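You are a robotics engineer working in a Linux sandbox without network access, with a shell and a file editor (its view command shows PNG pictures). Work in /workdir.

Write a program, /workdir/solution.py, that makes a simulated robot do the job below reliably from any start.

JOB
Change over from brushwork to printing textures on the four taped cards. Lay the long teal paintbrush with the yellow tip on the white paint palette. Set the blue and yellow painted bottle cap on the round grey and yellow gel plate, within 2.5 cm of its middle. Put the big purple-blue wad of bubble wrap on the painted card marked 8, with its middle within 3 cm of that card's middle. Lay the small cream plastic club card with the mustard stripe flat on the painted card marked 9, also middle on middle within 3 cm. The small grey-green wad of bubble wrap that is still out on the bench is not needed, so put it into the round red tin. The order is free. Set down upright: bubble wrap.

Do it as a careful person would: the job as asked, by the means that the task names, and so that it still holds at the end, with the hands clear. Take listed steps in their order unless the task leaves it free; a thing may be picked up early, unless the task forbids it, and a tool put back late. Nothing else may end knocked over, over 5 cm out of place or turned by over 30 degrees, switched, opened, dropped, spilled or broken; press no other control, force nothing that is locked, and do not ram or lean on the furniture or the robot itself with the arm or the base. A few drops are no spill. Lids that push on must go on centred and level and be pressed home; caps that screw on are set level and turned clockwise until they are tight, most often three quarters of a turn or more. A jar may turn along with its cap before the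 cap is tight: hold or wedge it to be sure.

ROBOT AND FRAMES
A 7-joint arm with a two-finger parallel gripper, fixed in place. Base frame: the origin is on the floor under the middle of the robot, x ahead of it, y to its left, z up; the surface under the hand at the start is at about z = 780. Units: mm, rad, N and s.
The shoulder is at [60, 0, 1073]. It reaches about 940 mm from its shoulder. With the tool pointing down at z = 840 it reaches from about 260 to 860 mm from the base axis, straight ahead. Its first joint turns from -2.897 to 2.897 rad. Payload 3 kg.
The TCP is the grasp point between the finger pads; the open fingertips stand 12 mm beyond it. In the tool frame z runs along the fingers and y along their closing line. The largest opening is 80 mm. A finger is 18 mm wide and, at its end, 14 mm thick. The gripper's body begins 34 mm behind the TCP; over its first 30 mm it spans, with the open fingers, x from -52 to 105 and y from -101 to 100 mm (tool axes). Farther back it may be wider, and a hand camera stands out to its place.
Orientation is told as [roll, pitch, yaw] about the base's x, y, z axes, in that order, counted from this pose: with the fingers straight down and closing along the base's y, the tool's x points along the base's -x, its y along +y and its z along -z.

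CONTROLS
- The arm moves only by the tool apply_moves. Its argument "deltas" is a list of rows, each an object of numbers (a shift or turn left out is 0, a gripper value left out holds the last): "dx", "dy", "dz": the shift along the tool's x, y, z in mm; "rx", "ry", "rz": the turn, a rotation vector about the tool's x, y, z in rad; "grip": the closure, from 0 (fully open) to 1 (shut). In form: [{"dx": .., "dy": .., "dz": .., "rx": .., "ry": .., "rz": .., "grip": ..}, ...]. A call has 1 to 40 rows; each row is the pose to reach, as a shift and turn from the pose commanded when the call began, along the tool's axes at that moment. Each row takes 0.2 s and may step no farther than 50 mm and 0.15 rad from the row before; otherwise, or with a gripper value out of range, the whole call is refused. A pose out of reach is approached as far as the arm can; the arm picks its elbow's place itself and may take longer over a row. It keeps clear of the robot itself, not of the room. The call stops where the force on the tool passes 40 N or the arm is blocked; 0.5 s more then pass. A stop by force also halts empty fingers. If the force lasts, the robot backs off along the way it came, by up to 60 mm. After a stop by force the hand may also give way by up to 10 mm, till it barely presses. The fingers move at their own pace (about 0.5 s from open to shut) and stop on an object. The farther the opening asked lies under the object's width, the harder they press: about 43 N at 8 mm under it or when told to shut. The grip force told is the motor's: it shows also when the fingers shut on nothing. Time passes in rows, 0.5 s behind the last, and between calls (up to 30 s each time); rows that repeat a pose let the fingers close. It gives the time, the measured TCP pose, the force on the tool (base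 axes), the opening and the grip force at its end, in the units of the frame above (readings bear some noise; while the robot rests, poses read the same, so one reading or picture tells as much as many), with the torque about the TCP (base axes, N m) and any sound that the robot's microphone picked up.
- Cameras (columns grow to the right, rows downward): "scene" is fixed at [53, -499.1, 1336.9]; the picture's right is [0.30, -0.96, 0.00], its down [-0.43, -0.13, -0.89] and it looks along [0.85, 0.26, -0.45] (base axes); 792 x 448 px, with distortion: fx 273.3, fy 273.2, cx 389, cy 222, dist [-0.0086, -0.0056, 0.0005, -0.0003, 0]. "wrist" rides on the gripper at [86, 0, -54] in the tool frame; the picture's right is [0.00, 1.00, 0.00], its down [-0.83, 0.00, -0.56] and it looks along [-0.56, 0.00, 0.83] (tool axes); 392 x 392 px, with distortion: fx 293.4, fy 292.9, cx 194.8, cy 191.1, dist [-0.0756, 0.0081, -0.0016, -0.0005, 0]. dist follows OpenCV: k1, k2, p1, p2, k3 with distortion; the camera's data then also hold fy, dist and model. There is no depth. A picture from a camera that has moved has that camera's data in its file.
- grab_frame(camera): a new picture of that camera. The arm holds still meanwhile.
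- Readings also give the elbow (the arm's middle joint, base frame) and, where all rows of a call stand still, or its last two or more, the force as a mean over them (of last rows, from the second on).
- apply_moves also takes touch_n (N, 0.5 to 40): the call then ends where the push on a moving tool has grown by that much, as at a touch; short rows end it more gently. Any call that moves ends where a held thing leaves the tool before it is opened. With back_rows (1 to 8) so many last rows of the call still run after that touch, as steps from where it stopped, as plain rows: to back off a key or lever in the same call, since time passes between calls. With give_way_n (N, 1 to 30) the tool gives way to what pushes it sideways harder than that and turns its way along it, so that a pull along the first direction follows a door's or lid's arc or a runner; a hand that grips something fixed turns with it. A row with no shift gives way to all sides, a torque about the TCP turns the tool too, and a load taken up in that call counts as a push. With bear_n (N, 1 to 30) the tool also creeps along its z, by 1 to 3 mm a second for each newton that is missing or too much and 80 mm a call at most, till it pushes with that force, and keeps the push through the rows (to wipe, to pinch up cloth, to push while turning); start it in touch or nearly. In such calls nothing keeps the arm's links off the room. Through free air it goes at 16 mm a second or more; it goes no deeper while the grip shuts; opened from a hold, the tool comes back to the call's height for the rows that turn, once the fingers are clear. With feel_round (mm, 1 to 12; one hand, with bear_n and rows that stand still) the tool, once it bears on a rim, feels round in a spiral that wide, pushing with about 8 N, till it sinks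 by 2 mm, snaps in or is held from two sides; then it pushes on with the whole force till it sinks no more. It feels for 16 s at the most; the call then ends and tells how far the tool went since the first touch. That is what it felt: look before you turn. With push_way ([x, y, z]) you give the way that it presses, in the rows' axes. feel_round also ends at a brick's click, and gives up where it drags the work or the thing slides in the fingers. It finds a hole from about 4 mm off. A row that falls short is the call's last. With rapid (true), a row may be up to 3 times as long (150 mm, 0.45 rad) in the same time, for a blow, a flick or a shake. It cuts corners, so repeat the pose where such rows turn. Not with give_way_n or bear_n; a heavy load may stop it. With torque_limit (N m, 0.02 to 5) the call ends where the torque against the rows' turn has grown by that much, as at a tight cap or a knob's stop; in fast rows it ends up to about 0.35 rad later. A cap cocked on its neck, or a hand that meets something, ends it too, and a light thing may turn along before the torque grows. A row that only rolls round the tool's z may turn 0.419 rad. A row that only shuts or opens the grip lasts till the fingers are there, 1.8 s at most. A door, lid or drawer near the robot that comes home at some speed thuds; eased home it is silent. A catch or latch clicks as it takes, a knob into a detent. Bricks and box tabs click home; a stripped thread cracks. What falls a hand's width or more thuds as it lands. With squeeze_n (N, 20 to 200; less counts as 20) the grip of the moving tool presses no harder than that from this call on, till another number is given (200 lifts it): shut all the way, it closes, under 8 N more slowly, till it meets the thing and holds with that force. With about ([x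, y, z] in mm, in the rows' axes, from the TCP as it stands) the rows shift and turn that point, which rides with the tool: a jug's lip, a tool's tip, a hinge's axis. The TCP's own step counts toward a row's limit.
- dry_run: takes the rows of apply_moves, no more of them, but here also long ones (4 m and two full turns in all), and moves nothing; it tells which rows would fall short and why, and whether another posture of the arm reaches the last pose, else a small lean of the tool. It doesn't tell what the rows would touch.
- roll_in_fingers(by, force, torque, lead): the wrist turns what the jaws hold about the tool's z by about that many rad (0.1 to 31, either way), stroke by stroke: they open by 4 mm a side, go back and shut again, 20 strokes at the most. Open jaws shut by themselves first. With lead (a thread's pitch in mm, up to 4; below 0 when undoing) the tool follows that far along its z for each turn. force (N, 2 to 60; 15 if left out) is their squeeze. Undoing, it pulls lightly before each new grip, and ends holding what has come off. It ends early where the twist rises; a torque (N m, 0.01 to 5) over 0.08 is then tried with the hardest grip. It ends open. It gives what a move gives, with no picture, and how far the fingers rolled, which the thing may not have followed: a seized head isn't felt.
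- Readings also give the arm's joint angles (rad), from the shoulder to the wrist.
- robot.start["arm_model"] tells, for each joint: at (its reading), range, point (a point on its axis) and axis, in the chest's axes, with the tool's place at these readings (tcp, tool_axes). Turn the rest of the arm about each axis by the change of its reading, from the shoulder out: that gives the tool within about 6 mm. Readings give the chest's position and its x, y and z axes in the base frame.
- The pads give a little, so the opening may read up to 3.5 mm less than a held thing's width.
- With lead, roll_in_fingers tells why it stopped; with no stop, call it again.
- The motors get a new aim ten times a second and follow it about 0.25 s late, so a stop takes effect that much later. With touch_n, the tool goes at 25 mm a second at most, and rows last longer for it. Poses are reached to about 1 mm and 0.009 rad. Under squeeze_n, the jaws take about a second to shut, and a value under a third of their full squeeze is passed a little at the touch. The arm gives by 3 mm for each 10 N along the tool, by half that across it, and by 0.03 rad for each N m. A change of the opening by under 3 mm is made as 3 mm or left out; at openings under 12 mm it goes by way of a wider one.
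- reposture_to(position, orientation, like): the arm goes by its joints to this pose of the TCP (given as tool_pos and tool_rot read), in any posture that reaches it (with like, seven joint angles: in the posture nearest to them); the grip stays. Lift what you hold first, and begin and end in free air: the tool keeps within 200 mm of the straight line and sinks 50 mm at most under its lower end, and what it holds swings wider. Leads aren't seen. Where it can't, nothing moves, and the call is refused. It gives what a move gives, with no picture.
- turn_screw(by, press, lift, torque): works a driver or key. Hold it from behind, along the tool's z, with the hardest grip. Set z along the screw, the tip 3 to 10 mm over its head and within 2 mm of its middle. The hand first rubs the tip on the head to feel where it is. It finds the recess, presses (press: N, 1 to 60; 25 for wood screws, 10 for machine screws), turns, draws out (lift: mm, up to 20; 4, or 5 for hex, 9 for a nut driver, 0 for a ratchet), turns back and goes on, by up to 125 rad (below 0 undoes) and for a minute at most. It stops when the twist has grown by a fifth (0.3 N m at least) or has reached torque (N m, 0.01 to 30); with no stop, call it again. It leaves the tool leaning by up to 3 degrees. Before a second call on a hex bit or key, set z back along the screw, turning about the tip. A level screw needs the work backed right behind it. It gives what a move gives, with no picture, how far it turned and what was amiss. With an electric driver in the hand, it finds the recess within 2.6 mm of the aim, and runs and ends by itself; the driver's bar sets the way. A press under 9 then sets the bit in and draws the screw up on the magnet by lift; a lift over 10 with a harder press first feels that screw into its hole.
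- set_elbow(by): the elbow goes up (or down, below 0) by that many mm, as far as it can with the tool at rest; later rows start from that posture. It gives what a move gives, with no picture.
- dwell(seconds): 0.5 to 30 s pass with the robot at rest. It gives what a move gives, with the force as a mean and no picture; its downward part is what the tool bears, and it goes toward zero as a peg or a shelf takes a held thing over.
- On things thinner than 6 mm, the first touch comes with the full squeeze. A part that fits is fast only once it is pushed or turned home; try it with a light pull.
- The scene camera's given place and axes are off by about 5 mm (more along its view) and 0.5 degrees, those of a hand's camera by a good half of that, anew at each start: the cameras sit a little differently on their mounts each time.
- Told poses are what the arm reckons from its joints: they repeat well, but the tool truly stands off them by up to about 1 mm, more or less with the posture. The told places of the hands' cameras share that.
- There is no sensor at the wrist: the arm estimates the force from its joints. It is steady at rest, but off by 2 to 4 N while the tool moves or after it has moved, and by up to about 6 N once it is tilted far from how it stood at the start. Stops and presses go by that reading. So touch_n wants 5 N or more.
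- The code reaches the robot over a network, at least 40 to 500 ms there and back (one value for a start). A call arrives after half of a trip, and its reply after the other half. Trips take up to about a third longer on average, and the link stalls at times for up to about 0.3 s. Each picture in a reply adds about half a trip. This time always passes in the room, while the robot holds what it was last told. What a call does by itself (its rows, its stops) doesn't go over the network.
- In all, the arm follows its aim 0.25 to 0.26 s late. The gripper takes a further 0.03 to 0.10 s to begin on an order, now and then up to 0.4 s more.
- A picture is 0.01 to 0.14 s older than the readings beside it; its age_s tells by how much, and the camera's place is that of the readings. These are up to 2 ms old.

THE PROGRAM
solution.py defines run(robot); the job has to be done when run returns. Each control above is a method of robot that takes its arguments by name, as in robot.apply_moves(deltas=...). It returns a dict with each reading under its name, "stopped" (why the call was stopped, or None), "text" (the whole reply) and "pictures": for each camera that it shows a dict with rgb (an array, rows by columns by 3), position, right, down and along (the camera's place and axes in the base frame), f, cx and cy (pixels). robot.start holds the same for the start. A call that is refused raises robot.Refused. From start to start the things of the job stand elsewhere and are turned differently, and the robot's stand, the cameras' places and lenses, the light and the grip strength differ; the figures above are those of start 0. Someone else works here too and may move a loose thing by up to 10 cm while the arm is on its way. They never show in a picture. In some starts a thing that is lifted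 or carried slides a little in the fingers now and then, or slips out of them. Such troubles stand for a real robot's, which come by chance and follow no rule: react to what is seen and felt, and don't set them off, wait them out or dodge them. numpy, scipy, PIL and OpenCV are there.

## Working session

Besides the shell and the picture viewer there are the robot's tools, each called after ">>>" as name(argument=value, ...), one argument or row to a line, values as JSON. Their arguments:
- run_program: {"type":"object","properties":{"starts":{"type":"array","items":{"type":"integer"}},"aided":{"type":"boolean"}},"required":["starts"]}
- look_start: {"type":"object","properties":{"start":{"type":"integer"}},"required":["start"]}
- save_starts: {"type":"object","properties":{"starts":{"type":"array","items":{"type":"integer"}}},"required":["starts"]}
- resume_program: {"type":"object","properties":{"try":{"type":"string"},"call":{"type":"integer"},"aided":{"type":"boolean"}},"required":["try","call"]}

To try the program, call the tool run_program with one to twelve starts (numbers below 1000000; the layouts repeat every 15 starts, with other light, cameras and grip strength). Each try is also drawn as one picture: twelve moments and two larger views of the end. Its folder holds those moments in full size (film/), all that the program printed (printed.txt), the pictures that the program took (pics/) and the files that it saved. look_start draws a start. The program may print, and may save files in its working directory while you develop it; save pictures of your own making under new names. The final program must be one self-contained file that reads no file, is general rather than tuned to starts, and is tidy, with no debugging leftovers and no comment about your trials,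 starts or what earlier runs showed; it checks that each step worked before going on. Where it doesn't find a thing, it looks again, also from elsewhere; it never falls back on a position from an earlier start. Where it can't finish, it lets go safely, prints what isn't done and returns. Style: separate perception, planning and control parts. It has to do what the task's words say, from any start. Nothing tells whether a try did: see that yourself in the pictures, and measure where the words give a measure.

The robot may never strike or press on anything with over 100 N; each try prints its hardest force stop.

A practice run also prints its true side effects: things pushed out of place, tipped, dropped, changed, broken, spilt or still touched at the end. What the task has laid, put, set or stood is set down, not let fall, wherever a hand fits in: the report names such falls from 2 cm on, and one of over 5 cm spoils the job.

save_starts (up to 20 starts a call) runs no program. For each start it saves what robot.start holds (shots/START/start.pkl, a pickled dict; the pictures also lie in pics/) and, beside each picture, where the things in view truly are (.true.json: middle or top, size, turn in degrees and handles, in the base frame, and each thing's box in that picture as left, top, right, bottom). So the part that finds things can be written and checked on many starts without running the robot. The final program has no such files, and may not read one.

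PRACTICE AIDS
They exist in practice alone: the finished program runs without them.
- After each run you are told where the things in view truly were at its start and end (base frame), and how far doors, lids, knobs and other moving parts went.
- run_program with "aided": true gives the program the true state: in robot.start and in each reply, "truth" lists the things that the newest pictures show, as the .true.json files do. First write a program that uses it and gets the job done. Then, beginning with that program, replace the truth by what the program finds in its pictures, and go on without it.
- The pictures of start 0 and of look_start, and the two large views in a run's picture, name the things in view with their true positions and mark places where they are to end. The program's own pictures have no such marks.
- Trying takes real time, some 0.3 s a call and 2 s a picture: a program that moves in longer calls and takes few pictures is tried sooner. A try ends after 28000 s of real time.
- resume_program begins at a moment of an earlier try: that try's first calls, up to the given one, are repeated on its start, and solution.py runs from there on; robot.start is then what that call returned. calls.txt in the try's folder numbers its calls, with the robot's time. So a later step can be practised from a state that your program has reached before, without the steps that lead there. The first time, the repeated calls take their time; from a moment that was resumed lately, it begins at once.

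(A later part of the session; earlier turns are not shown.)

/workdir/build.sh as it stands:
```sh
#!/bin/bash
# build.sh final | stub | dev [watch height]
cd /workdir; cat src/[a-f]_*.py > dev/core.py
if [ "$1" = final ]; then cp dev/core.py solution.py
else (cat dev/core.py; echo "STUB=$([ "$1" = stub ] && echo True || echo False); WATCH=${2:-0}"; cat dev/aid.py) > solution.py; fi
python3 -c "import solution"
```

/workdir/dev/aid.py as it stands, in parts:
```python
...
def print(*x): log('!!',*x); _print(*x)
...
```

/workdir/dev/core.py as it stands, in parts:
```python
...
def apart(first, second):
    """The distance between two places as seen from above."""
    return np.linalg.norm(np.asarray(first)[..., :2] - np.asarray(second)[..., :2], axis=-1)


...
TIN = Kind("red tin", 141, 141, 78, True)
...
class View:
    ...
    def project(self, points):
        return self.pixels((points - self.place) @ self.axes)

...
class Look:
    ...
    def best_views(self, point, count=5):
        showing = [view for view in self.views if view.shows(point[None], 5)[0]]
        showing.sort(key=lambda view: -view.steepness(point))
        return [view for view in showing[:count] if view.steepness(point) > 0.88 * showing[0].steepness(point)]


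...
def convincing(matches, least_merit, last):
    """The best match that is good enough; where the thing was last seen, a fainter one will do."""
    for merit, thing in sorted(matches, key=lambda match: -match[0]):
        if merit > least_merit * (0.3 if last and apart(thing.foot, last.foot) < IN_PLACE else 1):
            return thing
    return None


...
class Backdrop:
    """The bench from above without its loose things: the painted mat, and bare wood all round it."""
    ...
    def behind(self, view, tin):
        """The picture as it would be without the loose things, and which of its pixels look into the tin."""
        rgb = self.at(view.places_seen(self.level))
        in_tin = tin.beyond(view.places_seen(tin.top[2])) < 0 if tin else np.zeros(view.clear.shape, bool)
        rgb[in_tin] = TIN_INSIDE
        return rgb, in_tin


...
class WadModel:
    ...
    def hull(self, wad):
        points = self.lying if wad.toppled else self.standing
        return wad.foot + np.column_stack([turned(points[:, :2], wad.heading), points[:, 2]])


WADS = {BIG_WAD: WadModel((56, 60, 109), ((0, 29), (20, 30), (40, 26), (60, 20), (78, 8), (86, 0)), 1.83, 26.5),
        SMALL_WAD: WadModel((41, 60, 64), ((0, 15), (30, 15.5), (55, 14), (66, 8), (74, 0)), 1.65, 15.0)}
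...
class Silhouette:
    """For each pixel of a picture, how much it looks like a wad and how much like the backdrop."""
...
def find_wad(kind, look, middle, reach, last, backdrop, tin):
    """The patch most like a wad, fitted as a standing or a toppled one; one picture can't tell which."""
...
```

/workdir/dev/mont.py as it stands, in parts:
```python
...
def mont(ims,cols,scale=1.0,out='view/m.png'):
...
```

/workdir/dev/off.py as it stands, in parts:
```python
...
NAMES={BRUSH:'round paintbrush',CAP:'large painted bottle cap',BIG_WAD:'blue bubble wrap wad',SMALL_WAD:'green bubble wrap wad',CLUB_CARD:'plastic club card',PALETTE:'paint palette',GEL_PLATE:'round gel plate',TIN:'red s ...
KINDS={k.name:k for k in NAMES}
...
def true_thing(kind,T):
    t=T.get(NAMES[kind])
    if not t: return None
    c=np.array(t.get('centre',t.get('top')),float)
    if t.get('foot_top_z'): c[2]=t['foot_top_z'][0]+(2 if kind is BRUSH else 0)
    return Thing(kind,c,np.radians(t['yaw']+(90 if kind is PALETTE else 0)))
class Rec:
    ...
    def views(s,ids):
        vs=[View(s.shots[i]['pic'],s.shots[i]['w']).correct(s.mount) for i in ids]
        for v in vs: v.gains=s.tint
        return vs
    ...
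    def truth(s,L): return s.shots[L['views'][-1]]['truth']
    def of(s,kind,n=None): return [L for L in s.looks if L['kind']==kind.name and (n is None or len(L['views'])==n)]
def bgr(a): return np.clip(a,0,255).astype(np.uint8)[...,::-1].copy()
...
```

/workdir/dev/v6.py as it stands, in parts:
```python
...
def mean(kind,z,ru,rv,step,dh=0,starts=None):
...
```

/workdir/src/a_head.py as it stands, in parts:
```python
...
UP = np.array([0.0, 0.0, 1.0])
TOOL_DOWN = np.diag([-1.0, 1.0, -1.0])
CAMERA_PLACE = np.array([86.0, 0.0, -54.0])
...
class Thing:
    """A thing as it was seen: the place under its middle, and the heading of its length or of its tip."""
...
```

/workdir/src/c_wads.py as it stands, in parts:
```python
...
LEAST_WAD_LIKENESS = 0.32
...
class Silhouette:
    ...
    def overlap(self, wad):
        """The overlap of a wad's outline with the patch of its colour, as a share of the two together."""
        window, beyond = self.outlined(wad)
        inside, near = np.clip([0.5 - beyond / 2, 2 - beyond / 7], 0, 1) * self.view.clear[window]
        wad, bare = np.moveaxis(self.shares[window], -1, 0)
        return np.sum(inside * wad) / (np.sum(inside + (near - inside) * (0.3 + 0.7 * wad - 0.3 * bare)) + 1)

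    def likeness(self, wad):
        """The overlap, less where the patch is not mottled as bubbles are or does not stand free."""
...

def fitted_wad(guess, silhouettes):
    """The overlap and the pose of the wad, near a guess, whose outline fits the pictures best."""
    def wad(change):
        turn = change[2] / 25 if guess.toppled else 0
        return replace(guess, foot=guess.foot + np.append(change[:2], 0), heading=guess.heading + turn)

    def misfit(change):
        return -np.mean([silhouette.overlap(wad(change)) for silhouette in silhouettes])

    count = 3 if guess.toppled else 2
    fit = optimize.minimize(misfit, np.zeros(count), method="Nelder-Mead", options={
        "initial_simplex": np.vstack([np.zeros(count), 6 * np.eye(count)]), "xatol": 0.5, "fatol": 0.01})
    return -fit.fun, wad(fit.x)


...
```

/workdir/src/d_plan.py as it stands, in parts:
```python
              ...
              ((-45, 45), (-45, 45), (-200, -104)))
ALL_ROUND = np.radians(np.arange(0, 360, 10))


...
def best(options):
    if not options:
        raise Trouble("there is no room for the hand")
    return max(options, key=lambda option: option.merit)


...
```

```bash
cd /workdir && awk '/== purple-blue/{f=1} /== bottle/{f=0} f' runs/020_start39/log.txt | head -100 | cut -c1-180; grep -B12 -A3 "^!! purple" runs/020_start53/log.txt | cut -c1-170
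```

```text
== purple-blue wad cpu 95
  find card marked 8 5 m0.64 r0.14 [875.2  44.4 781. ] -90  true [875.  43. 782.] -90 err 1.4 t2.2
  find purple-blue wad 5 m0.63 r0.25 [576.4 128.8 781. ] 0  true [577. 127. 780.] -165 err 1.9 t3.4
  options 165 503
  plan [576. 129. 834.] [ 0. -8.  0.] safety 1.00 cost 0.07
  plan [875.  44. 834.] [ 0. -8.  0.] safety 1.00 cost 0.07
148 apply [577.1, 128.4, 918.8] [-0.   -0.14  0.  ] F [-0.6, 0.1, -0.5] w 79.5 0.0   
  find purple-blue wad 1 m0.46 r0.00 [572.6 126.2 781. ] 0  true [577. 127. 780.] -165 err 4.4 t0.4
150 apply [577.0, 128.5, 918.7] [-0.   -0.14  0.  ] F [-0.7, 0.1, -0.6] w 79.5 0.1   
      * blue[525.0, 134.0, 823.0] y-165.0 t0 was [577.0, 127.0, 823.0]
151 apply [576.1, 128.9, 833.9] [-0.   -0.14  0.  ] F [-0.4, 0.7, 1.1] w 79.5 0.1 {'touch_n': 6}  
152 apply [576.1, 129.0, 834.2] [ 0.   -0.14  0.  ] F [0.3, -0.1, -0.6] w 0.0 27.1 {'squeeze_n': 20}  
153 apply [576.1, 129.0, 834.2] [ 0.   -0.14  0.  ] F [0.4, -0.2, -0.7] w 0.0 27.2 {'squeeze_n': 20}  
154 apply [576.1, 129.0, 834.2] [ 0.   -0.14  0.  ] F [0.2, -0.2, -0.7] w 79.9 0.0   
155 apply [576.1, 129.0, 834.2] [ 0.   -0.14  0.  ] F [0.3, -0.4, -0.6] w 79.9 0.0   
!! purple-blue wad: the fingers did not close on it
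== purple-blue wad cpu 108
  find card marked 8 5 m0.64 r0.15 [874.2  45.2 781. ] -90  true [875.  43. 782.] -90 err 2.3 t2.6
  find purple-blue wad 5 m0.65 r0.19 [522.4 136.3 781. ] 0  true [525. 134. 780.] -165 err 3.5 t4.0
  find purple-blue wad 5 m0.65 r0.26 [523.  135.5 781. ] 0  true [525. 134. 780.] -165 err 2.5 t3.2
  options 163 516
  plan [523. 135. 834.] [ 0. -8. 30.] safety 1.00 cost 0.07
  plan [874.  45. 834.] [ 0. -8.  0.] safety 1.00 cost 0.07
189 apply [522.5, 135.8, 919.2] [ 0.   -0.14  0.52] F [0.0, -0.5, 0.0] w 79.9 0.0   
  find purple-blue wad 1 m0.50 r0.00 [521.4 135.  781. ] 0  true [525. 134. 780.] -165 err 3.7 t0.6
191 apply [522.5, 135.8, 919.1] [ 0.   -0.14  0.52] F [-0.1, -0.5, 0.0] w 79.9 0.0   
192 apply [523.4, 135.5, 834.2] [ 0.   -0.14  0.52] F [-0.3, -0.5, 0.7] w 79.9 0.0 {'touch_n': 6}  
      * blue[529.0, 136.0, 824.0] y-158.0 t1 was [525.0, 134.0, 823.0]
193 apply [523.5, 135.6, 835.0] [ 0.   -0.14  0.52] F [0.2, -1.4, 2.1] w 48.2 12.1 {'squeeze_n': 20}  
194 apply [523.4, 135.3, 835.5] [ 0.   -0.14  0.52] F [-1.0, -0.2, 4.4] w 38.6 18.0 {'squeeze_n': 20}  
195 apply [523.7, 134.9, 835.8] [ 0.   -0.14  0.52] F [-0.9, 0.5, 4.0] w 37.6 18.7 {'squeeze_n': 20}  
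196 apply [523.8, 134.9, 835.8] [ 0.   -0.15  0.52] F [-0.7, 0.7, 3.9] w 37.6 18.3 {'squeeze_n': 20}  
      * blue[531.0, 137.0, 882.0] y-152.0 t1 was [531.0, 136.0, 824.0]
197 apply [523.4, 135.6, 894.1] [ 0.   -0.14  0.52] F [-0.8, 0.2, -0.1] w 38.0 18.0   
      * blue[430.0, 175.0, 805.0] y3.0 t107 was [531.0, 137.0, 882.0]
      * plastic[428.0, 83.0, 797.0] y-90.0 t0 was [430.0, 87.0, 797.0]
198 apply [523.5, 135.1, 959.1] [ 0.   -0.14  0.52] F [0.4, -0.3, -0.8] w 13.2 0.0  stopped in row 3: the held thing left the tool; the commande 
199 apply [523.7, 135.0, 959.1] [ 0.   -0.14  0.52] F [0.1, -0.4, -0.6] w 79.9 0.1   
!! purple-blue wad: it slipped out of the fingers
== purple-blue wad cpu 128
  find card marked 8 5 m0.63 r0.15 [874.8  43.8 781. ] -90  true [875.  43. 782.] -90 err 0.9 t2.9
  find purple-blue wad 5 m0.44 r0.26 [435.2 159.4 781. ] -56 TOPPLED true [430. 175. 753.] 3 err 16.5 t3.1
  find purple-blue wad 5 m0.45 r0.02 [440.6 154.4 781. ] -18 TOPPLED true [430. 175. 753.] 3 err 23.2 t3.0
  options 3 32
  plan [450. 151. 806.] [  0.  54. -18.] safety 0.07 cost 0.12
  plan [875.  44. 834.] [  0. -40.   0.] safety 1.00 cost 0.00
243 apply [450.1, 150.7, 890.0] [ 0.    0.94 -0.31] F [1.3, -0.8, -0.8] w 79.9 0.1   
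  find purple-blue wad 1 m0.49 r0.00 [427.5 177.5 781. ] 94 TOPPLED true [430. 175. 753.] 3 err 3.5 t0.5
245 apply [450.1, 150.7, 890.3] [ 0.    0.94 -0.31] F [1.5, -0.7, -1.0] w 79.9 0.1   
!! purple-blue wad: the purple-blue wad is no longer seen where it stood
== purple-blue wad cpu 203
  find card marked 8 5 m0.66 r0.14 [874.8  44.  781. ] -90  true [875.  43. 782.] -90 err 1.0 t2.7
  find purple-blue wad 5 m0.48 r0.01 [438.8 186.2 781. ] -21 TOPPLED true [430. 207. 753.] 4 err 22.6 t5.9
  options 3 32
  plan [448. 183. 806.] [  0.  54. -21.] safety 0.58 cost 0.12
  plan [875.  44. 834.] [  0. -40.   0.] safety 1.00 cost 0.00
429 apply [448.1, 182.6, 891.6] [ 0.    0.95 -0.36] F [1.2, -2.9, -1.0] w 79.9 0.0   
  find purple-blue wad 1 m0.55 r0.00 [427.3 210.3 781. ] 94 TOPPLED true [430. 207. 753.] 4 err 4.3 t0.6
431 apply [448.0, 182.5, 891.8] [ 0.    0.95 -0.36] F [1.0, -2.7, -1.5] w 79.9 0.0   
!! purple-blue wad: the purple-blue wad is no longer seen where it stood
== purple-blue wad cpu 226
  find card marked 8 5 m0.64 r0.15 [874.4  45.  781. ] -90  true [875.  43. 782.] -90 err 2.1 t3.7
  find purple-blue wad 5 m0.69 r0.01 [426.3 210.1 781. ] 94 TOPPLED true [430. 207. 753.] 4 err 4.8 t4.3
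  options 3 32
  plan [426. 220. 806.] [ 0. 54. 94.] safety 1.00 cost 0.12
  plan [874.  45. 834.] [  0. -40.   0.] safety 1.00 cost 0.00
465 apply [425.1, 220.7, 890.5] [0.   0.94 1.64] F [0.2, -0.6, 0.5] w 79.9 0.1   
  find purple-blue wad 1 m0.45 r0.00 [436.8 188.4 781. ] -28 TOPPLED true [430. 207. 753.] 4 err 19.8 t0.7
467 apply [424.9, 220.5, 890.9] [0.   0.94 1.64] F [0.1, -0.6, 0.4] w 79.9 0.1   
!! purple-blue wad: the purple-blue wad is no longer seen where it stood
== purple-blue wad cpu 250
  find card marked 8 5 m0.64 r0.14 [874.9  43.8 781. ] -90  true [875.  43. 782.] -90 err 0.9 t3.6
  find purple-blue wad 5 m0.51 r0.01 [420.2 189.9 781. ] -120 TOPPLED true [430. 207. 753.] 4 err 19.7 t4.2
  options 2 0
!! purple-blue wad: there is no room for the hand
  find grey-green wad 5 m0.49 r0.04 [ 389.6 -279.   781. ] 0  true [ 392. -279.  784.] -9 err 2.4 t3.8
  find paintbrush 5 m0.44 r0.34 [724.8 198.2 788.9] -179  true [726. 198. 794.] -179 err 1.2 t5.6
  find bottle cap 5 m0.60 r0.18 [874.2 216.3 781. ] -98  true [874. 215. 787.] -99 err 1.3 t1.6
  find club card 5 m0.46 r-0.81 [ 777.5 -110.9  780.3] -91  true [ 778. -112.  782.] -90 err 1.2 t1.7
== purple-blue wad cpu 286
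  find card marked 8 5 m0.66 r0.14 [875.  44. 781.] -90  true [875.  43. 782.] -90 err 1.0 t3.2
  find purple-blue wad 5 m0.50 r0.01 [439.7 187.9 781. ] -23 TOPPLED true [430. 207. 753.] 4 err 21.5 t5.6
  options 3 32
  plan [449. 184. 806.] [  0.  54. -23.] safety 0.53 cost 0.12
  plan [875.  44. 834.] [  0. -40.   0.] safety 1.00 cost 0.00
571 apply [448.2, 183.7, 890.4] [ 0.    0.95 -0.39] F [1.6, -1.9, 0.1] w 79.9 0.1   
572 apply [448.2, 183.6, 890.7] [ 0.    0.94 -0.39] F [1.5, -1.9, -0.1] w 79.9 0.1   
573 apply [449.5, 183.9, 805.9] [ 0.    0.94 -0.39] F [2.7, -2.5, -1.0] w 79.9 0.1 {'touch_n': 6}  
      * blue[396.0, 223.0, 806.0] y16.0 t107 was [429.0, 206.0, 806.0]
574 apply [449.5, 183.9, 805.9] [-0.01  0.95 -0.4 ] F [2.2, -1.7, -0.5] w 0.0 19.8 {'squeeze_n': 20}  
575 apply [449.4, 183.9, 805.9] [-0.01  0.95 -0.4 ] F [2.1, -1.8, -0.6] w 0.0 19.3 {'squeeze_n': 20}  
576 apply [449.4, 183.9, 805.9] [-0.01  0.95 -0.4 ] F [2.1, -1.6, -0.6] w 79.9 0.1   
577 apply [449.5, 183.9, 805.9] [-0.01  0.95 -0.4 ] F [2.2, -1.7, -0.5] w 79.9 0.1   
!! purple-blue wad: the fingers did not close on it
== purple-blue wad cpu 311
  find card marked 8 5 m0.64 r0.15 [874.3  45.2 781. ] -90  true [875.  43. 782.] -90 err 2.3 t3.6
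  find purple-blue wad 5 m0.55 r0.01 [403.7 208.4 781. ] -41 TOPPLED true [396. 223. 753.] 16 err 16.5 t4.7
  options 3 32
  plan [411. 202. 806.] [  0.  54. -41.] safety 0.11 cost 0.52
  plan [874.  45. 834.] [  0. -40.   0.] safety 1.00 cost 0.00
== purple-blue wad cpu 91
  find card marked 8 5 m0.65 r0.15 [826.4 195.3 780.6] -90  true [825. 193. 782.] -90 err 2.7 t2.1
  find purple-blue wad 5 m0.64 r0.14 [523.9 300.2 780.6] 0  true [524. 297. 780.] -168 err 3.2 t2.8
  options 167 1163
  plan [524. 300. 834.] [0. 0. 0.] safety 1.00 cost 0.00
  plan [826. 195. 834.] [0. 0. 0.] safety 1.00 cost 0.00
      * blue[475.0, 283.0, 823.0] y-169.0 t0 was [524.0, 297.0, 823.0]
147 apply [524.4, 299.6, 918.7] [0. 0. 0.] F [-1.4, 0.9, -0.2] w 80.0 0.1   
      * blue[467.0, 281.0, 823.0] y-169.0 t0 was [475.0, 283.0, 823.0]
  find purple-blue wad 1 m0.50 r0.00 [479.8 284.4 780.6] 0  true [467. 281. 780.] -169 err 13.3 t0.5
      * blue[455.0, 277.0, 823.0] y-169.0 t0 was [467.0, 281.0, 823.0]
149 apply [524.0, 299.8, 918.4] [0. 0. 0.] F [-1.3, 0.8, -0.4] w 80.0 0.0   
!! purple-blue wad: the purple-blue wad is no longer seen where it stood
== purple-blue wad cpu 104
  find card marked 8 5 m0.64 r0.15 [823.9 194.8 780.6] -90  true [825. 193. 782.] -90 err 2.1 t2.9
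  find purple-blue wad 5 m0.68 r0.15 [452.9 278.  780.6] 0  true [455. 277. 780.] -169 err 2.3 t4.4
```

View /workdir/runs/020_start39/film.png

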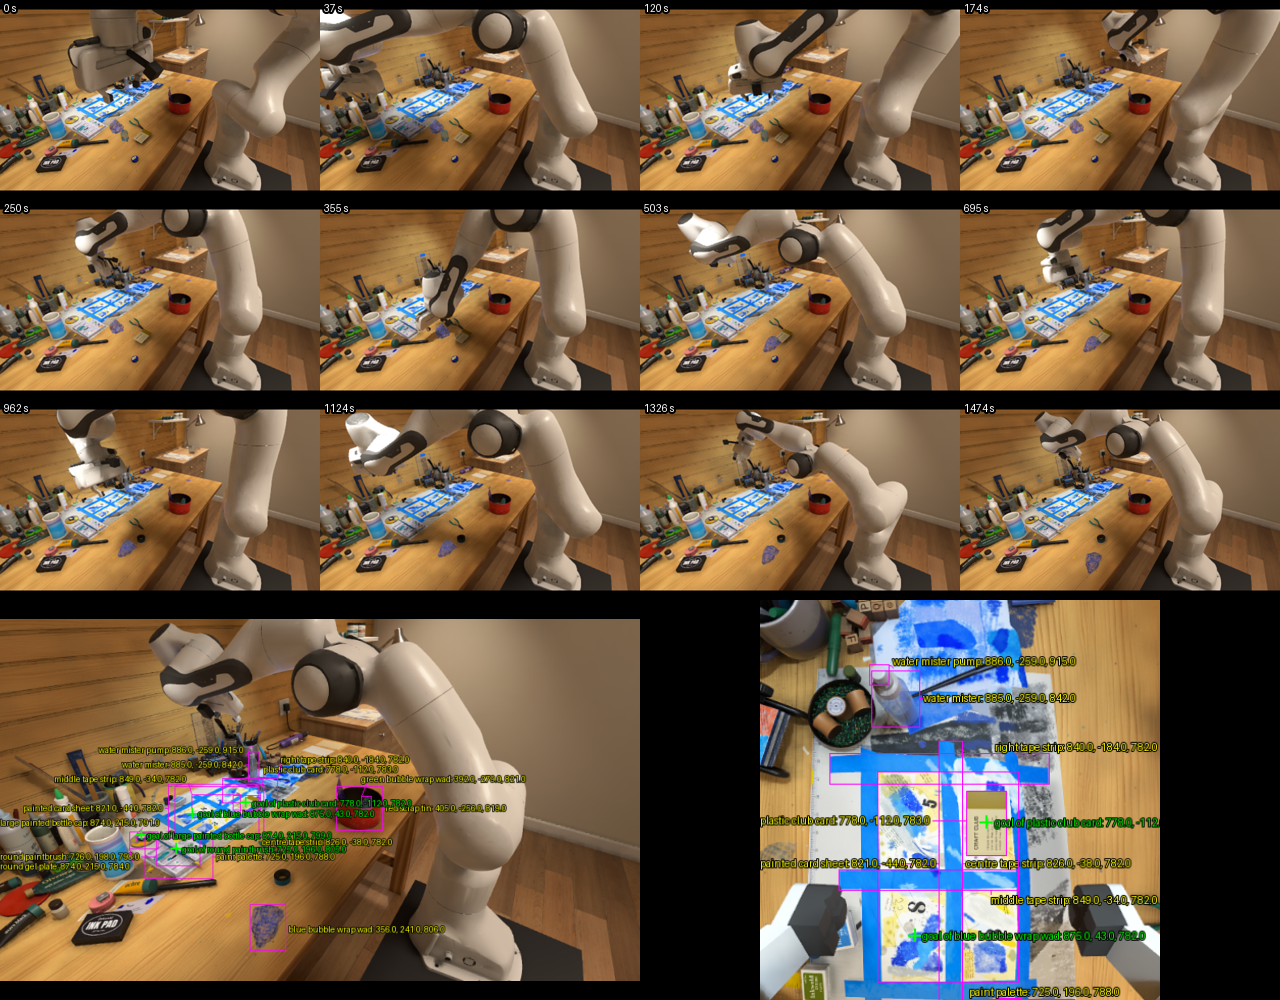

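```bash
cd /workdir && cat dev/mont.py; cat > dev/p4.py <<'E'
exec(open('/workdir/dev/off.py').read())
kind=KINDS[sys.argv[1]]; ims=[]
for d in sys.argv[2:]:
    R=Rec(d); back=Backdrop(R.look(R.looks[0]))
    for L in R.of(kind,5):
        T=R.truth(L); t=T[NAMES[kind]]
        if t['tilt']<30: continue
        look=R.look(L); tin=true_thing(TIN,T); t0=time.process_time()
        w=find_wad(kind,look,L['middle'],170,None,back,tin)
        v=look.views[0]; s=Silhouette(WADS[kind],v,*back.behind(v,tin)); im=bgr(v.rgb); c=v.project(np.array(t['centre'],float)).astype(int)
        if w:
            cv2.polylines(im,[cv2.convexHull(v.project(WADS[kind].hull(w)).astype(np.int32))],True,(0,255,0),1)
            print(d,t['centre'],t['yaw'],t['tilt'],w.foot,np.degrees(w.heading).round(),w.toppled,'err %.1f t %.1f'%(apart(w.foot,t['centre']),time.process_time()-t0))
        else: print(d,t['centre'],None)
        crop=lambda a: cv2.resize(cv2.getRectSubPix(a,(130,130),(float(c[0]),float(c[1]))),(260,260))
        ims+=[crop(im),crop(bgr(np.dstack([s.shares[...,0],s.shares[...,1],0*s.shares[...,0]])*255))]
mont(ims[:24],6,0.7)
E
python3 dev/p4.py "purple-blue wad" runs/020_start39
```

```text
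import sys, cv2, numpy as np, glob
def mont(ims,cols,scale=1.0,out='view/m.png'):
    ims=[cv2.resize(i,None,fx=scale,fy=scale,interpolation=cv2.INTER_CUBIC if scale>1 else cv2.INTER_AREA) if scale!=1 else i for i in ims]
    ims=[cv2.cvtColor(i,cv2.COLOR_GRAY2BGR) if i.ndim==2 else i for i in ims]
    h=max(i.shape[0] for i in ims); w=max(i.shape[1] for i in ims)
    rows=(len(ims)+cols-1)//cols
    M=np.zeros((rows*h,cols*w,3),np.uint8)
    for k,i in enumerate(ims):
        M[k//cols*h:k//cols*h+i.shape[0],k%cols*w:k%cols*w+i.shape[1]]=i
    cv2.imwrite(out,M)
if __name__=='__main__':
    ims=[]
    for f in sys.argv[3:]:
        i=cv2.imread(f); cv2.putText(i,f.split('/')[-1][:-4],(2,12),0,0.4,(255,255,255)); ims.append(i)
    mont(ims,int(sys.argv[1]),float(sys.argv[2]))
runs/020_start39 [430.0, 175.0, 806.0] 3.0 107 [435.21 159.38 780.99] -56.0 True err 16.5 t 4.3
runs/020_start39 [430.0, 175.0, 806.0] 3.0 107 [440.64 154.44 780.99] -18.0 True err 23.2 t 5.3
runs/020_start39 [430.0, 207.0, 806.0] 4.0 107 [438.83 186.18 780.99] -21.0 True err 22.6 t 5.6
runs/020_start39 [430.0, 207.0, 806.0] 4.0 107 [426.32 210.09 780.99] 94.0 True err 4.8 t 4.0
runs/020_start39 [430.0, 207.0, 806.0] 4.0 107 [420.25 189.88 780.99] 240.0 True err 19.7 t 5.0
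runs/020_start39 [430.0, 207.0, 806.0] 4.0 107 [439.75 187.89 780.99] -23.0 True err 21.5 t 5.2
runs/020_start39 [396.0, 223.0, 806.0] 16.0 107 [403.66 208.37 780.99] -41.0 True err 16.5 t 4.1
runs/020_start39 [396.0, 223.0, 806.0] 16.0 107 [404.16 207.68 780.99] -41.0 True err 17.4 t 4.0
```

View /workdir/view/m.png

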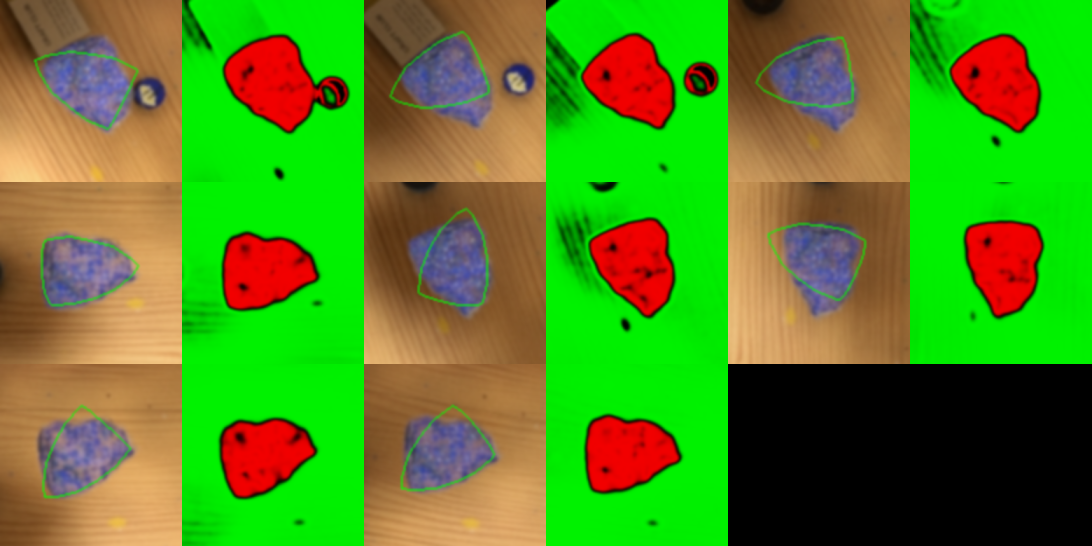

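```bash
cd /workdir && python3 - <<'E'
s=open('src/c_wads.py').read()
i=s.index('def fitted_wad(')
s=s[:i]+'''def fitted_wad(guesses, silhouettes):
    """The wad, near one of the guesses, whose outline fits the pictures best."""
    def changed(guess, change):
        return replace(guess, foot=guess.foot + np.append(change[:2], 0), heading=guess.heading + change[2:].sum() / 25)

    def misfit(change, guess):
        return -np.mean([silhouette.overlap(changed(guess, change)) for silhouette in silhouettes])

    fits = []
    for guess in guesses:
        count = 3 if guess.toppled else 2
        fit = optimize.minimize(misfit, np.zeros(count), (guess,), "Nelder-Mead", options={
            "initial_simplex": np.vstack([np.zeros(count), 6 * np.eye(count)]), "xatol": 0.5, "fatol": 0.01})
        fits.append((fit.fun, changed(guess, fit.x)))
    return min(fits, key=lambda fit: fit[0])[1]


def find_wad(kind, look, middle, reach, last, backdrop, tin):
    """The patch most like a wad, fitted as a standing or a toppled one; one picture can't tell which."""
    silhouettes = {view: Silhouette(WADS[kind], view, *backdrop.behind(view, tin)) for view in look.views}
    blobs = [blob for silhouette in silhouettes.values() for blob in silhouette.blobs(look.level, middle, reach)]
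    spots, matches = [], []
    for _, foot in sorted(blobs, key=lambda blob: -blob[0]):
        showing = [silhouettes[view] for view in look.best_views(foot + 30 * UP)]
        if showing and len(spots) < 5 and all(apart(foot, spot) > 35 for spot in spots):
            spots.append(foot)
            lying = fitted_wad([Thing(kind, foot, heading, True) for heading in ALL_ROUND[::4]], showing[:1])
            guesses = [Thing(kind, foot), lying]
            if last and len(look.views) == 1:
                guesses = [guess for guess in guesses if guess.toppled == last.toppled]
            wad = fitted_wad(guesses, showing)
            matches.append((np.mean([silhouette.likeness(wad) for silhouette in showing]), wad))
    return convincing(matches, LEAST_WAD_LIKENESS, last)
'''
open('src/c_wads.py','w').write(s)
s=open('src/d_plan.py').read(); s=s.replace("ALL_ROUND = np.radians(np.arange(0, 360, 10))\n",""); open('src/d_plan.py','w').write(s)
s=open('src/a_head.py').read(); s=s.replace("TOOL_DOWN = ","ALL_ROUND = np.radians(np.arange(0, 360, 10))\nTOOL_DOWN = ",1); open('src/a_head.py','w').write(s)
E
python3 dev/p4.py "green wad" 2>/dev/null; python3 dev/p4.py "grey-green wad" runs/017*; cp view/m.png view/m2.png;  python3 dev/p4.py "purple-blue wad" runs/020_start39 runs/017*
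```

```text
runs/017_start21 [323.0, 413.0, 796.0] 165.0 89 [322.69 410.98 781.18] 70.0 True err 2.0 t 6.0
runs/017_start23 [306.0, 264.0, 796.0] -24.0 95 [305.74 263.11 779.75] 57.0 True err 0.9 t 4.8
runs/017_start26 [253.0, 417.0, 793.0] -114.0 102 [250.79 415.81 781.46] 9.0 True err 2.5 t 5.7
runs/017_start28 [235.0, 269.0, 793.0] 22.0 102 [234.68 269.74 781.97] 147.0 True err 0.8 t 5.5
runs/020_start39 [430.0, 175.0, 806.0] 3.0 107 [428.46 176.58 780.99] 91.0 True err 2.2 t 6.0
runs/020_start39 [430.0, 175.0, 806.0] 3.0 107 [428.   176.6  780.99] 89.0 True err 2.6 t 5.5
runs/020_start39 [430.0, 207.0, 806.0] 4.0 107 [426.59 209.24 780.99] 95.0 True err 4.1 t 5.0
runs/020_start39 [430.0, 207.0, 806.0] 4.0 107 [426.07 210.07 780.99] 95.0 True err 5.0 t 4.3
runs/020_start39 [430.0, 207.0, 806.0] 4.0 107 [427.59 209.61 780.99] 92.0 True err 3.6 t 5.6
runs/020_start39 [430.0, 207.0, 806.0] 4.0 107 [427.43 209.62 780.99] 92.0 True err 3.7 t 5.7
runs/020_start39 [396.0, 223.0, 806.0] 16.0 107 [392.7  225.55 780.99] 104.0 True err 4.2 t 3.8
runs/020_start39 [396.0, 223.0, 806.0] 16.0 107 [392.57 224.72 780.99] 106.0 True err 3.8 t 4.5
runs/017_start21 [432.0, 300.0, 807.0] -12.0 109 [427.93 302.04 781.18] 195.0 True err 4.6 t 4.6
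runs/017_start23 [536.0, 286.0, 806.0] 49.0 105 [535.19 288.64 779.75] 70.0 True err 2.8 t 5.3
runs/017_start26 [493.0, 275.0, 807.0] 54.0 109 [487.61 273.09 781.46] 262.0 True err 5.7 t 5.3
runs/017_start28 [416.0, -12.0, 806.0] 177.0 102 [415.37 -13.61 781.97] 266.0 True err 1.7 t 3.8
```

View /workdir/view/m.png

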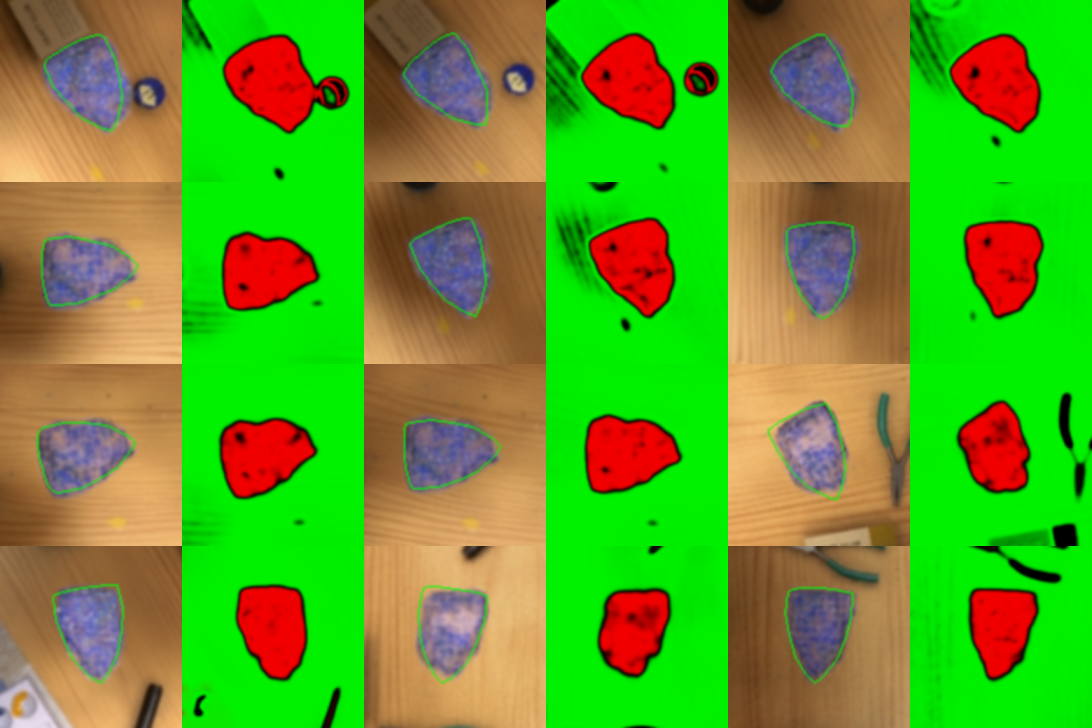

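View /workdir/view/m2.png

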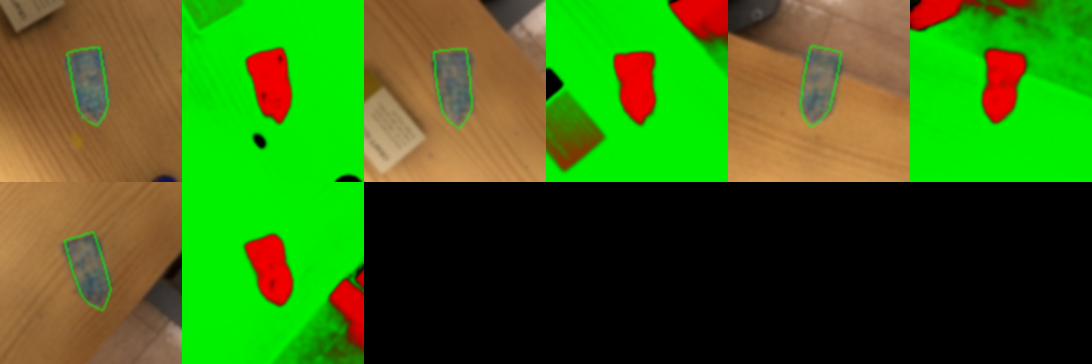

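```bash
cd /workdir && ./build.sh dev 0; sed -n 195,203p runs/020_start39/calls.txt | cut -c1-160
```

```text
195 433.4 s apply_moves
196 435.0 s apply_moves
197 437.2 s apply_moves
198 439.1 s apply_moves
199 440.9 s apply_moves
200 442.4 s apply_moves
201 443.8 s apply_moves
202 447.5 s reposture_to
203 448.0 s grab_frame
```

>>> resume_program(
  try="runs/020_start39",
  call=199,
  aided=true,
)

```text
start 39: the program ran to its end; ended at 1730 s after 649 calls; force stops 0; side effects: key card doesn't lie flat; picture: runs/021_start39/film.png
truly, at the start (base frame, mm): round paintbrush middle [732.0, 42.0, 787.0], turned 75.0 degrees; paint palette middle [725.0, 196.0, 788.0], turned -89.0 degrees; large painted bottle cap middle [377.0, 206.0, 784.0], turned 141.0 degrees; round gel plate middle [874.0, 215.0, 784.0], turned -90.0 degrees; blue bubble wrap wad middle [577.0, 127.0, 823.0], turned -165.0 degrees; number 8 card top [875.0, 43.0, 782.0], turned -90.0 degrees; green bubble wrap wad middle [495.0, 148.0, 817.0], turned 105.0 degrees; red scrap tin middle [405.0, -256.0, 819.0], turned 7.0 degrees; plastic club card middle [430.0, 87.0, 797.0], turned -90.0 degrees; number 9 card top [778.0, -112.0, 782.0], turned -90.0 degrees
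truly, at the end (base frame, mm): round paintbrush middle [726.0, 198.0, 798.0], turned -179.0 degrees; paint palette middle [725.0, 196.0, 788.0], turned -89.0 degrees; large painted bottle cap middle [865.0, 217.0, 791.0], turned -7.0 degrees; round gel plate middle [874.0, 215.0, 784.0], turned -90.0 degrees; blue bubble wrap wad middle [870.0, 46.0, 825.0], turned -83.0 degrees; number 8 card top [875.0, 43.0, 782.0], turned -90.0 degrees; green bubble wrap wad middle [392.0, -279.0, 821.0], turned -9.0 degrees; red scrap tin middle [405.0, -256.0, 819.0], turned 7.0 degrees; plastic club card middle [427.0, 65.0, 793.0], turned -102.0 degrees; number 9 card top [778.0, -112.0, 782.0], turned -90.0 degrees; glue stick cap middle [1000.0, 183.0, 888.0], turned -33.0 degrees; white glue bottle cap middle [1028.0, 325.0, 936.0], turned -25.0 degrees; water mug middle [821.0, 318.0, 843.0], turned -10.0 degrees; glue stick middle [1000.0, 183.0, 835.0], turned -33.0 degrees; steel tear ruler middle [1099.0, 281.0, 914.0], turned 78.0 degrees; fabric glue bottle cap middle [990.0, 450.0, 960.0], turned -16.0 degrees
truly, parts that move: pliers handle turns from 0 (shut) to 40 (open) degrees: 4.4 at the start, 4.4 to 4.4 on the way, 4.4 at the end; punch button slides from 0 (shut) to 4 (open) mm: -0 at the start, -0 to -0 on the way, -0 at the end; water mister pump slides from 0 (shut) to 6 (open) mm: -0 at the start, -0 to -0 on the way, -0 at the end; date stamp handle slides from 0 (shut) to 12 (open) mm: -0 at the start, -0 to -0 on the way, -0 at the end
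club card: there is no room for the hand
club card: there is no room for the hand
club card: there was no card in the fingers
club card: there is no room for the hand
club card: there is no room for the hand
club card: there is no room for the hand
club card: there was no card in the fingers
club card: there is no room for the hand
club card: there was no card in the fingers
Not done: the club card to the card marked 9, since there was no card in the fingers.
```

```bash
cd /workdir && awk '/== purple-blue/{f=1} /== bottle/{f=0} f' runs/021_start39/log.txt | head -60 | cut -c1-180; awk '/== club/{f=1} f' runs/021_start39/log.txt | head -60 | cut -c1-180; grep -A12 "== club" runs/020_start39/log.txt | cut -c1-150
```

```text
== purple-blue wad cpu 54
  find card marked 8 5 m0.64 r0.14 [874.6  44.2 780.8] -90  true [875.  43. 782.] -90 err 1.3 t2.5
  find purple-blue wad 5 m0.64 r0.01 [428.1 177.4 780.8] 90 TOPPLED true [430. 175. 753.] 3 err 3.1 t4.9
  options 3 32
  plan [428. 187. 806.] [-0. 54. 90.] safety 0.84 cost 0.12
  plan [875.  44. 834.] [  0. -40.   0.] safety 1.00 cost 0.00
99 apply [428.3, 187.2, 889.8] [0.   0.94 1.58] F [-0.2, 0.3, 0.4] w 79.9 0.1   
  find purple-blue wad 1 m0.43 r0.00 [426.8 179.4 780.8] 95 TOPPLED true [430. 175. 753.] 3 err 5.5 t1.9
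101 apply [428.2, 187.0, 890.0] [0.   0.94 1.58] F [-0.2, 0.3, 0.6] w 79.9 0.0   
102 apply [427.9, 187.2, 805.8] [-0.    0.94  1.58] F [0.4, 0.0, 0.9] w 79.9 0.1 {'touch_n': 6}  
      * blue[427.0, 168.0, 808.0] y-3.0 t100 was [430.0, 175.0, 806.0]
      * plastic[427.0, 65.0, 793.0] y-102.0 t16 was [428.0, 83.0, 797.0]
103 apply [427.6, 187.4, 806.3] [-0.01  0.95  1.58] F [0.2, -0.8, -0.5] w 40.9 11.8 {'squeeze_n': 20}  
104 apply [427.6, 187.3, 806.2] [-0.    0.95  1.58] F [0.2, -0.8, -0.6] w 35.0 17.7 {'squeeze_n': 20}  
105 apply [427.6, 187.4, 806.2] [-0.    0.95  1.58] F [0.4, -0.8, -0.4] w 35.0 17.3 {'squeeze_n': 20}  
      * blue[427.0, 169.0, 867.0] y-3.0 t100 was [427.0, 169.0, 808.0]
106 apply [428.1, 187.8, 866.2] [-0.    0.95  1.58] F [-0.7, 0.2, -1.8] w 35.0 18.0   
      * blue[428.0, 168.0, 1033.0] y-3.0 t100 was [427.0, 169.0, 867.0]
      * blue[875.0, 45.0, 1010.0] y-84.0 t6 was [428.0, 168.0, 1033.0]
      * blue[875.0, 45.0, 899.0] y-83.0 t6 was [875.0, 45.0, 1010.0]
109 apply [874.8, 44.2, 919.2] [ 0.  -0.7 -0. ] F [0.0, -1.0, -0.4] w 33.7 19.2   
      * blue[874.0, 45.0, 827.0] y-83.0 t6 was [875.0, 45.0, 899.0]
110 apply [873.8, 43.7, 847.6] [ 0.  -0.7 -0. ] F [-1.2, -0.4, 1.4] w 33.7 18.7 {'touch_n': 7} stopped in row 16: the force on the tool changed by as much  
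      * blue[870.0, 46.0, 825.0] y-83.0 t0 was [874.0, 45.0, 827.0]
111 apply [873.6, 43.9, 847.9] [-0.   -0.69  0.01] F [-1.0, 0.0, 0.8] w 79.5 0.2   
112 apply [873.4, 43.7, 917.5] [-0.   -0.69  0.01] F [0.3, 0.0, -2.2] w 79.5 0.0   
113 apply [873.5, 43.8, 917.4] [-0.   -0.69  0.01] F [0.3, 0.1, -2.2] w 79.5 0.0   
  find purple-blue wad 5 m0.55 r0.01 [869.3  47.4 780.8] 0  true [870.  46. 782.] -83 err 1.5 t2.6
== club card cpu 96
  find card marked 9 5 m0.58 r0.08 [ 777.  -110.4  780.8] -90  true [ 778. -112.  782.] -90 err 1.9 t1.9
  find club card 5 m0.42 r-0.42 [425.9  66.1 791.8] -102  true [427.  65. 780.] -102 err 1.6 t1.5
  support 0.0
  options 0 36
!! club card: there is no room for the hand
== club card cpu 106
  find card marked 9 5 m0.57 r0.08 [ 777.2 -110.3  780.8] -90  true [ 778. -112.  782.] -90 err 1.9 t2.2
  find club card 5 m0.45 r-0.16 [426.2  65.9 791.1] -102  true [427.  65. 780.] -102 err 1.2 t1.6
  support 0.0
  options 0 36
!! club card: there is no room for the hand
== club card cpu 118
  find card marked 9 5 m0.57 r0.08 [ 777.4 -110.3  780.8] -90  true [ 778. -112.  782.] -90 err 1.8 t2.5
  find club card 5 m0.45 r-0.18 [426.1  65.7 792.5] -102  true [427.  65. 780.] -102 err 1.2 t2.4
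  support 0.0
  options 3 36
  plan [417.  25. 800.] [ 28.  -0. -12.] safety 0.11 cost 0.00
  plan [ 777. -129.  844.] [40.  0.  0.] safety 1.00 cost 0.00
249 apply [417.3, 24.0, 884.8] [ 0.49  0.   -0.22] F [0.6, -1.5, 0.2] w 79.9 0.0   
  find club card 1 m0.21 r-0.40 [426.2  64.7 792.5] -107  true [427.  65. 780.] -102 err 0.8 t0.4
251 apply [417.4, 24.1, 884.5] [ 0.49  0.   -0.21] F [0.0, -1.6, -0.1] w 21.4 0.0   
252 apply [417.5, 25.6, 806.9] [ 0.49 -0.01 -0.22] F [1.2, -0.7, 0.5] w 21.4 0.0 {'touch_n': 7}  
253 apply [417.3, 25.6, 802.6] [ 0.49 -0.01 -0.22] F [0.7, -1.8, 1.2] w 21.4 0.1 {'touch_n': 5} stopped in row 8: the force on the tool changed by as much a 
254 apply [418.8, 32.0, 802.6] [ 0.49  0.   -0.22] F [1.6, -2.8, 0.3] w 21.4 0.1   
255 apply [418.8, 32.0, 802.7] [ 0.49  0.01 -0.22] F [0.5, -2.2, 0.1] w 0.0 0.3 {'squeeze_n': 20}  
256 apply [427.0, 70.4, 864.4] [ 0.49 -0.   -0.21] F [0.6, -2.8, -1.0] w 0.0 0.3   
257 apply [427.2, 70.2, 861.2] [ 0.49 -0.   -0.21] F [0.0, -0.9, 1.5] w 0.0 0.4   
258 apply [427.1, 70.2, 861.3] [ 0.49 -0.   -0.21] F [0.0, -0.8, 1.6] w 11.9 0.1   
259 apply [429.4, 79.4, 856.0] [ 0.49 -0.   -0.21] F [0.7, -1.2, 0.3] w 11.9 0.0   
260 apply [429.4, 79.5, 855.7] [ 0.49 -0.   -0.21] F [0.8, -1.0, 0.6] w 0.0 6.9 {'squeeze_n': 20}  
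261 apply [428.7, 79.2, 916.5] [ 0.49 -0.   -0.22] F [0.5, -1.7, -1.2] w 0.0 6.1   
264 apply [776.9, -128.6, 928.8] [0.7 0.  0. ] F [0.7, -2.5, -0.2] w 0.0 6.1   
265 apply [777.6, -128.7, 851.7] [0.7 0.  0. ] F [0.2, -2.5, 0.3] w 0.0 6.3 {'touch_n': 7}  
266 apply [777.6, -128.6, 833.8] [0.7 0.  0. ] F [1.0, -1.5, 2.4] w 0.0 6.3 {'touch_n': 5}  
267 apply [777.5, -128.7, 833.8] [ 0.71 -0.    0.  ] F [0.4, -2.5, 1.5] w 24.1 0.1   
!! club card: there was no card in the fingers
  find grey-green wad 5 m0.49 r0.05 [ 390.4 -278.8  780.8] 0  true [ 392. -279.  784.] -9 err 1.6 t4.3
  find paintbrush 5 m0.58 r0.39 [723.9 199.  790.1] -179  true [726. 198. 794.] -179 err 2.3 t6.4
  find purple-blue wad 5 m0.56 r0.09 [869.3  47.4 780.8] 0  true [870.  46. 782.] -83 err 1.6 t2.9
  find bottle cap 5 m0.61 r0.18 [863.9 218.8 780.8] -6  true [865. 217. 787.] -7 err 2.1 t1.5
== club card cpu 147
  find card marked 9 5 m0.57 r0.08 [ 776.9 -110.2  780.8] -90  true [ 778. -112.  782.] -90 err 2.1 t2.2
  find club card 5 m0.00 r-3.07 None true [427.  65. 780.] -102  t1.5
  find club card 13 m0.41 r0.07 [426.3  66.  791.8] -103  true [427.  65. 780.] -102 err 1.3 t3.5
  find club card 5 m0.40 r-0.65 [426.2  66.3 791.4] -102  true [427.  65. 780.] -102 err 1.5 t1.3
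  support 0.0
  options 0 36
!! club card: there is no room for the hand
== club card cpu 165
  find card marked 9 5 m0.57 r0.08 [ 777.2 -110.3  780.8] -90  true [ 778. -112.  782.] -90 err 1.9 t1.9
  find club card 5 m0.45 r-0.15 [426.1  65.9 791.8] -102  true [427.  65. 780.] -102 err 1.3 t1.8
  support 0.0
  options 0 35
!! club card: there is no room for the hand
== club card cpu 175
  find card marked 9 5 m0.57 r0.07 [ 777.4 -110.4  780.8] -90  true [ 778. -112.  782.] -90 err 1.7 t1.8
  find club card 5 m0.45 r-0.17 [426.1  65.8 791.1] -102  true [427.  65. 780.] -102 err 1.2 t1.5
  support 0.0
  options 0 36
== club card cpu 169
  find card marked 9 5 m0.57 r-1.43 [ 777.3 -110.7  781. ] -90  true [ 778. -112.  782.] -90 err 1.4 t2.9
  find club card 5 m0.43 r-0.27 [427.5  83.1 795.9] -90  true [428.  83. 796.] -90 err 0.5 t1.7
  support -18.0
  options 2 43
  plan [428.  41. 803.] [28.  0.  0.] safety 0.47 cost 0.73
  plan [ 777. -129.  844.] [40.  0.  0.] safety 1.00 cost 0.00
323 apply [428.5, 40.9, 887.8] [ 0.49 -0.    0.01] F [-0.7, -1.0, 0.5] w 79.9 0.1   
  find club card 1 m0.35 r-0.46 [426.8  82.7 795.9] -89  true [428.  83. 796.] -90 err 1.2 t0.5
325 apply [428.1, 40.9, 888.0] [ 0.49 -0.    0.01] F [-0.2, -1.2, 0.5] w 22.1 0.1   
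326 apply [427.8, 41.6, 811.0] [ 0.49 -0.    0.01] F [-0.3, -0.9, -0.8] w 22.1 0.0 {'touch_n': 7}  
327 apply [428.1, 41.1, 803.0] [0.49 0.   0.01] F [-0.3, 0.0, 1.7] w 22.1 0.0 {'touch_n': 5} stopped in row 12: the force on the tool changed by as mu
      * blue[429.0, 197.0, 806.0] y6.0 t107 was [430.0, 175.0, 806.0]
```

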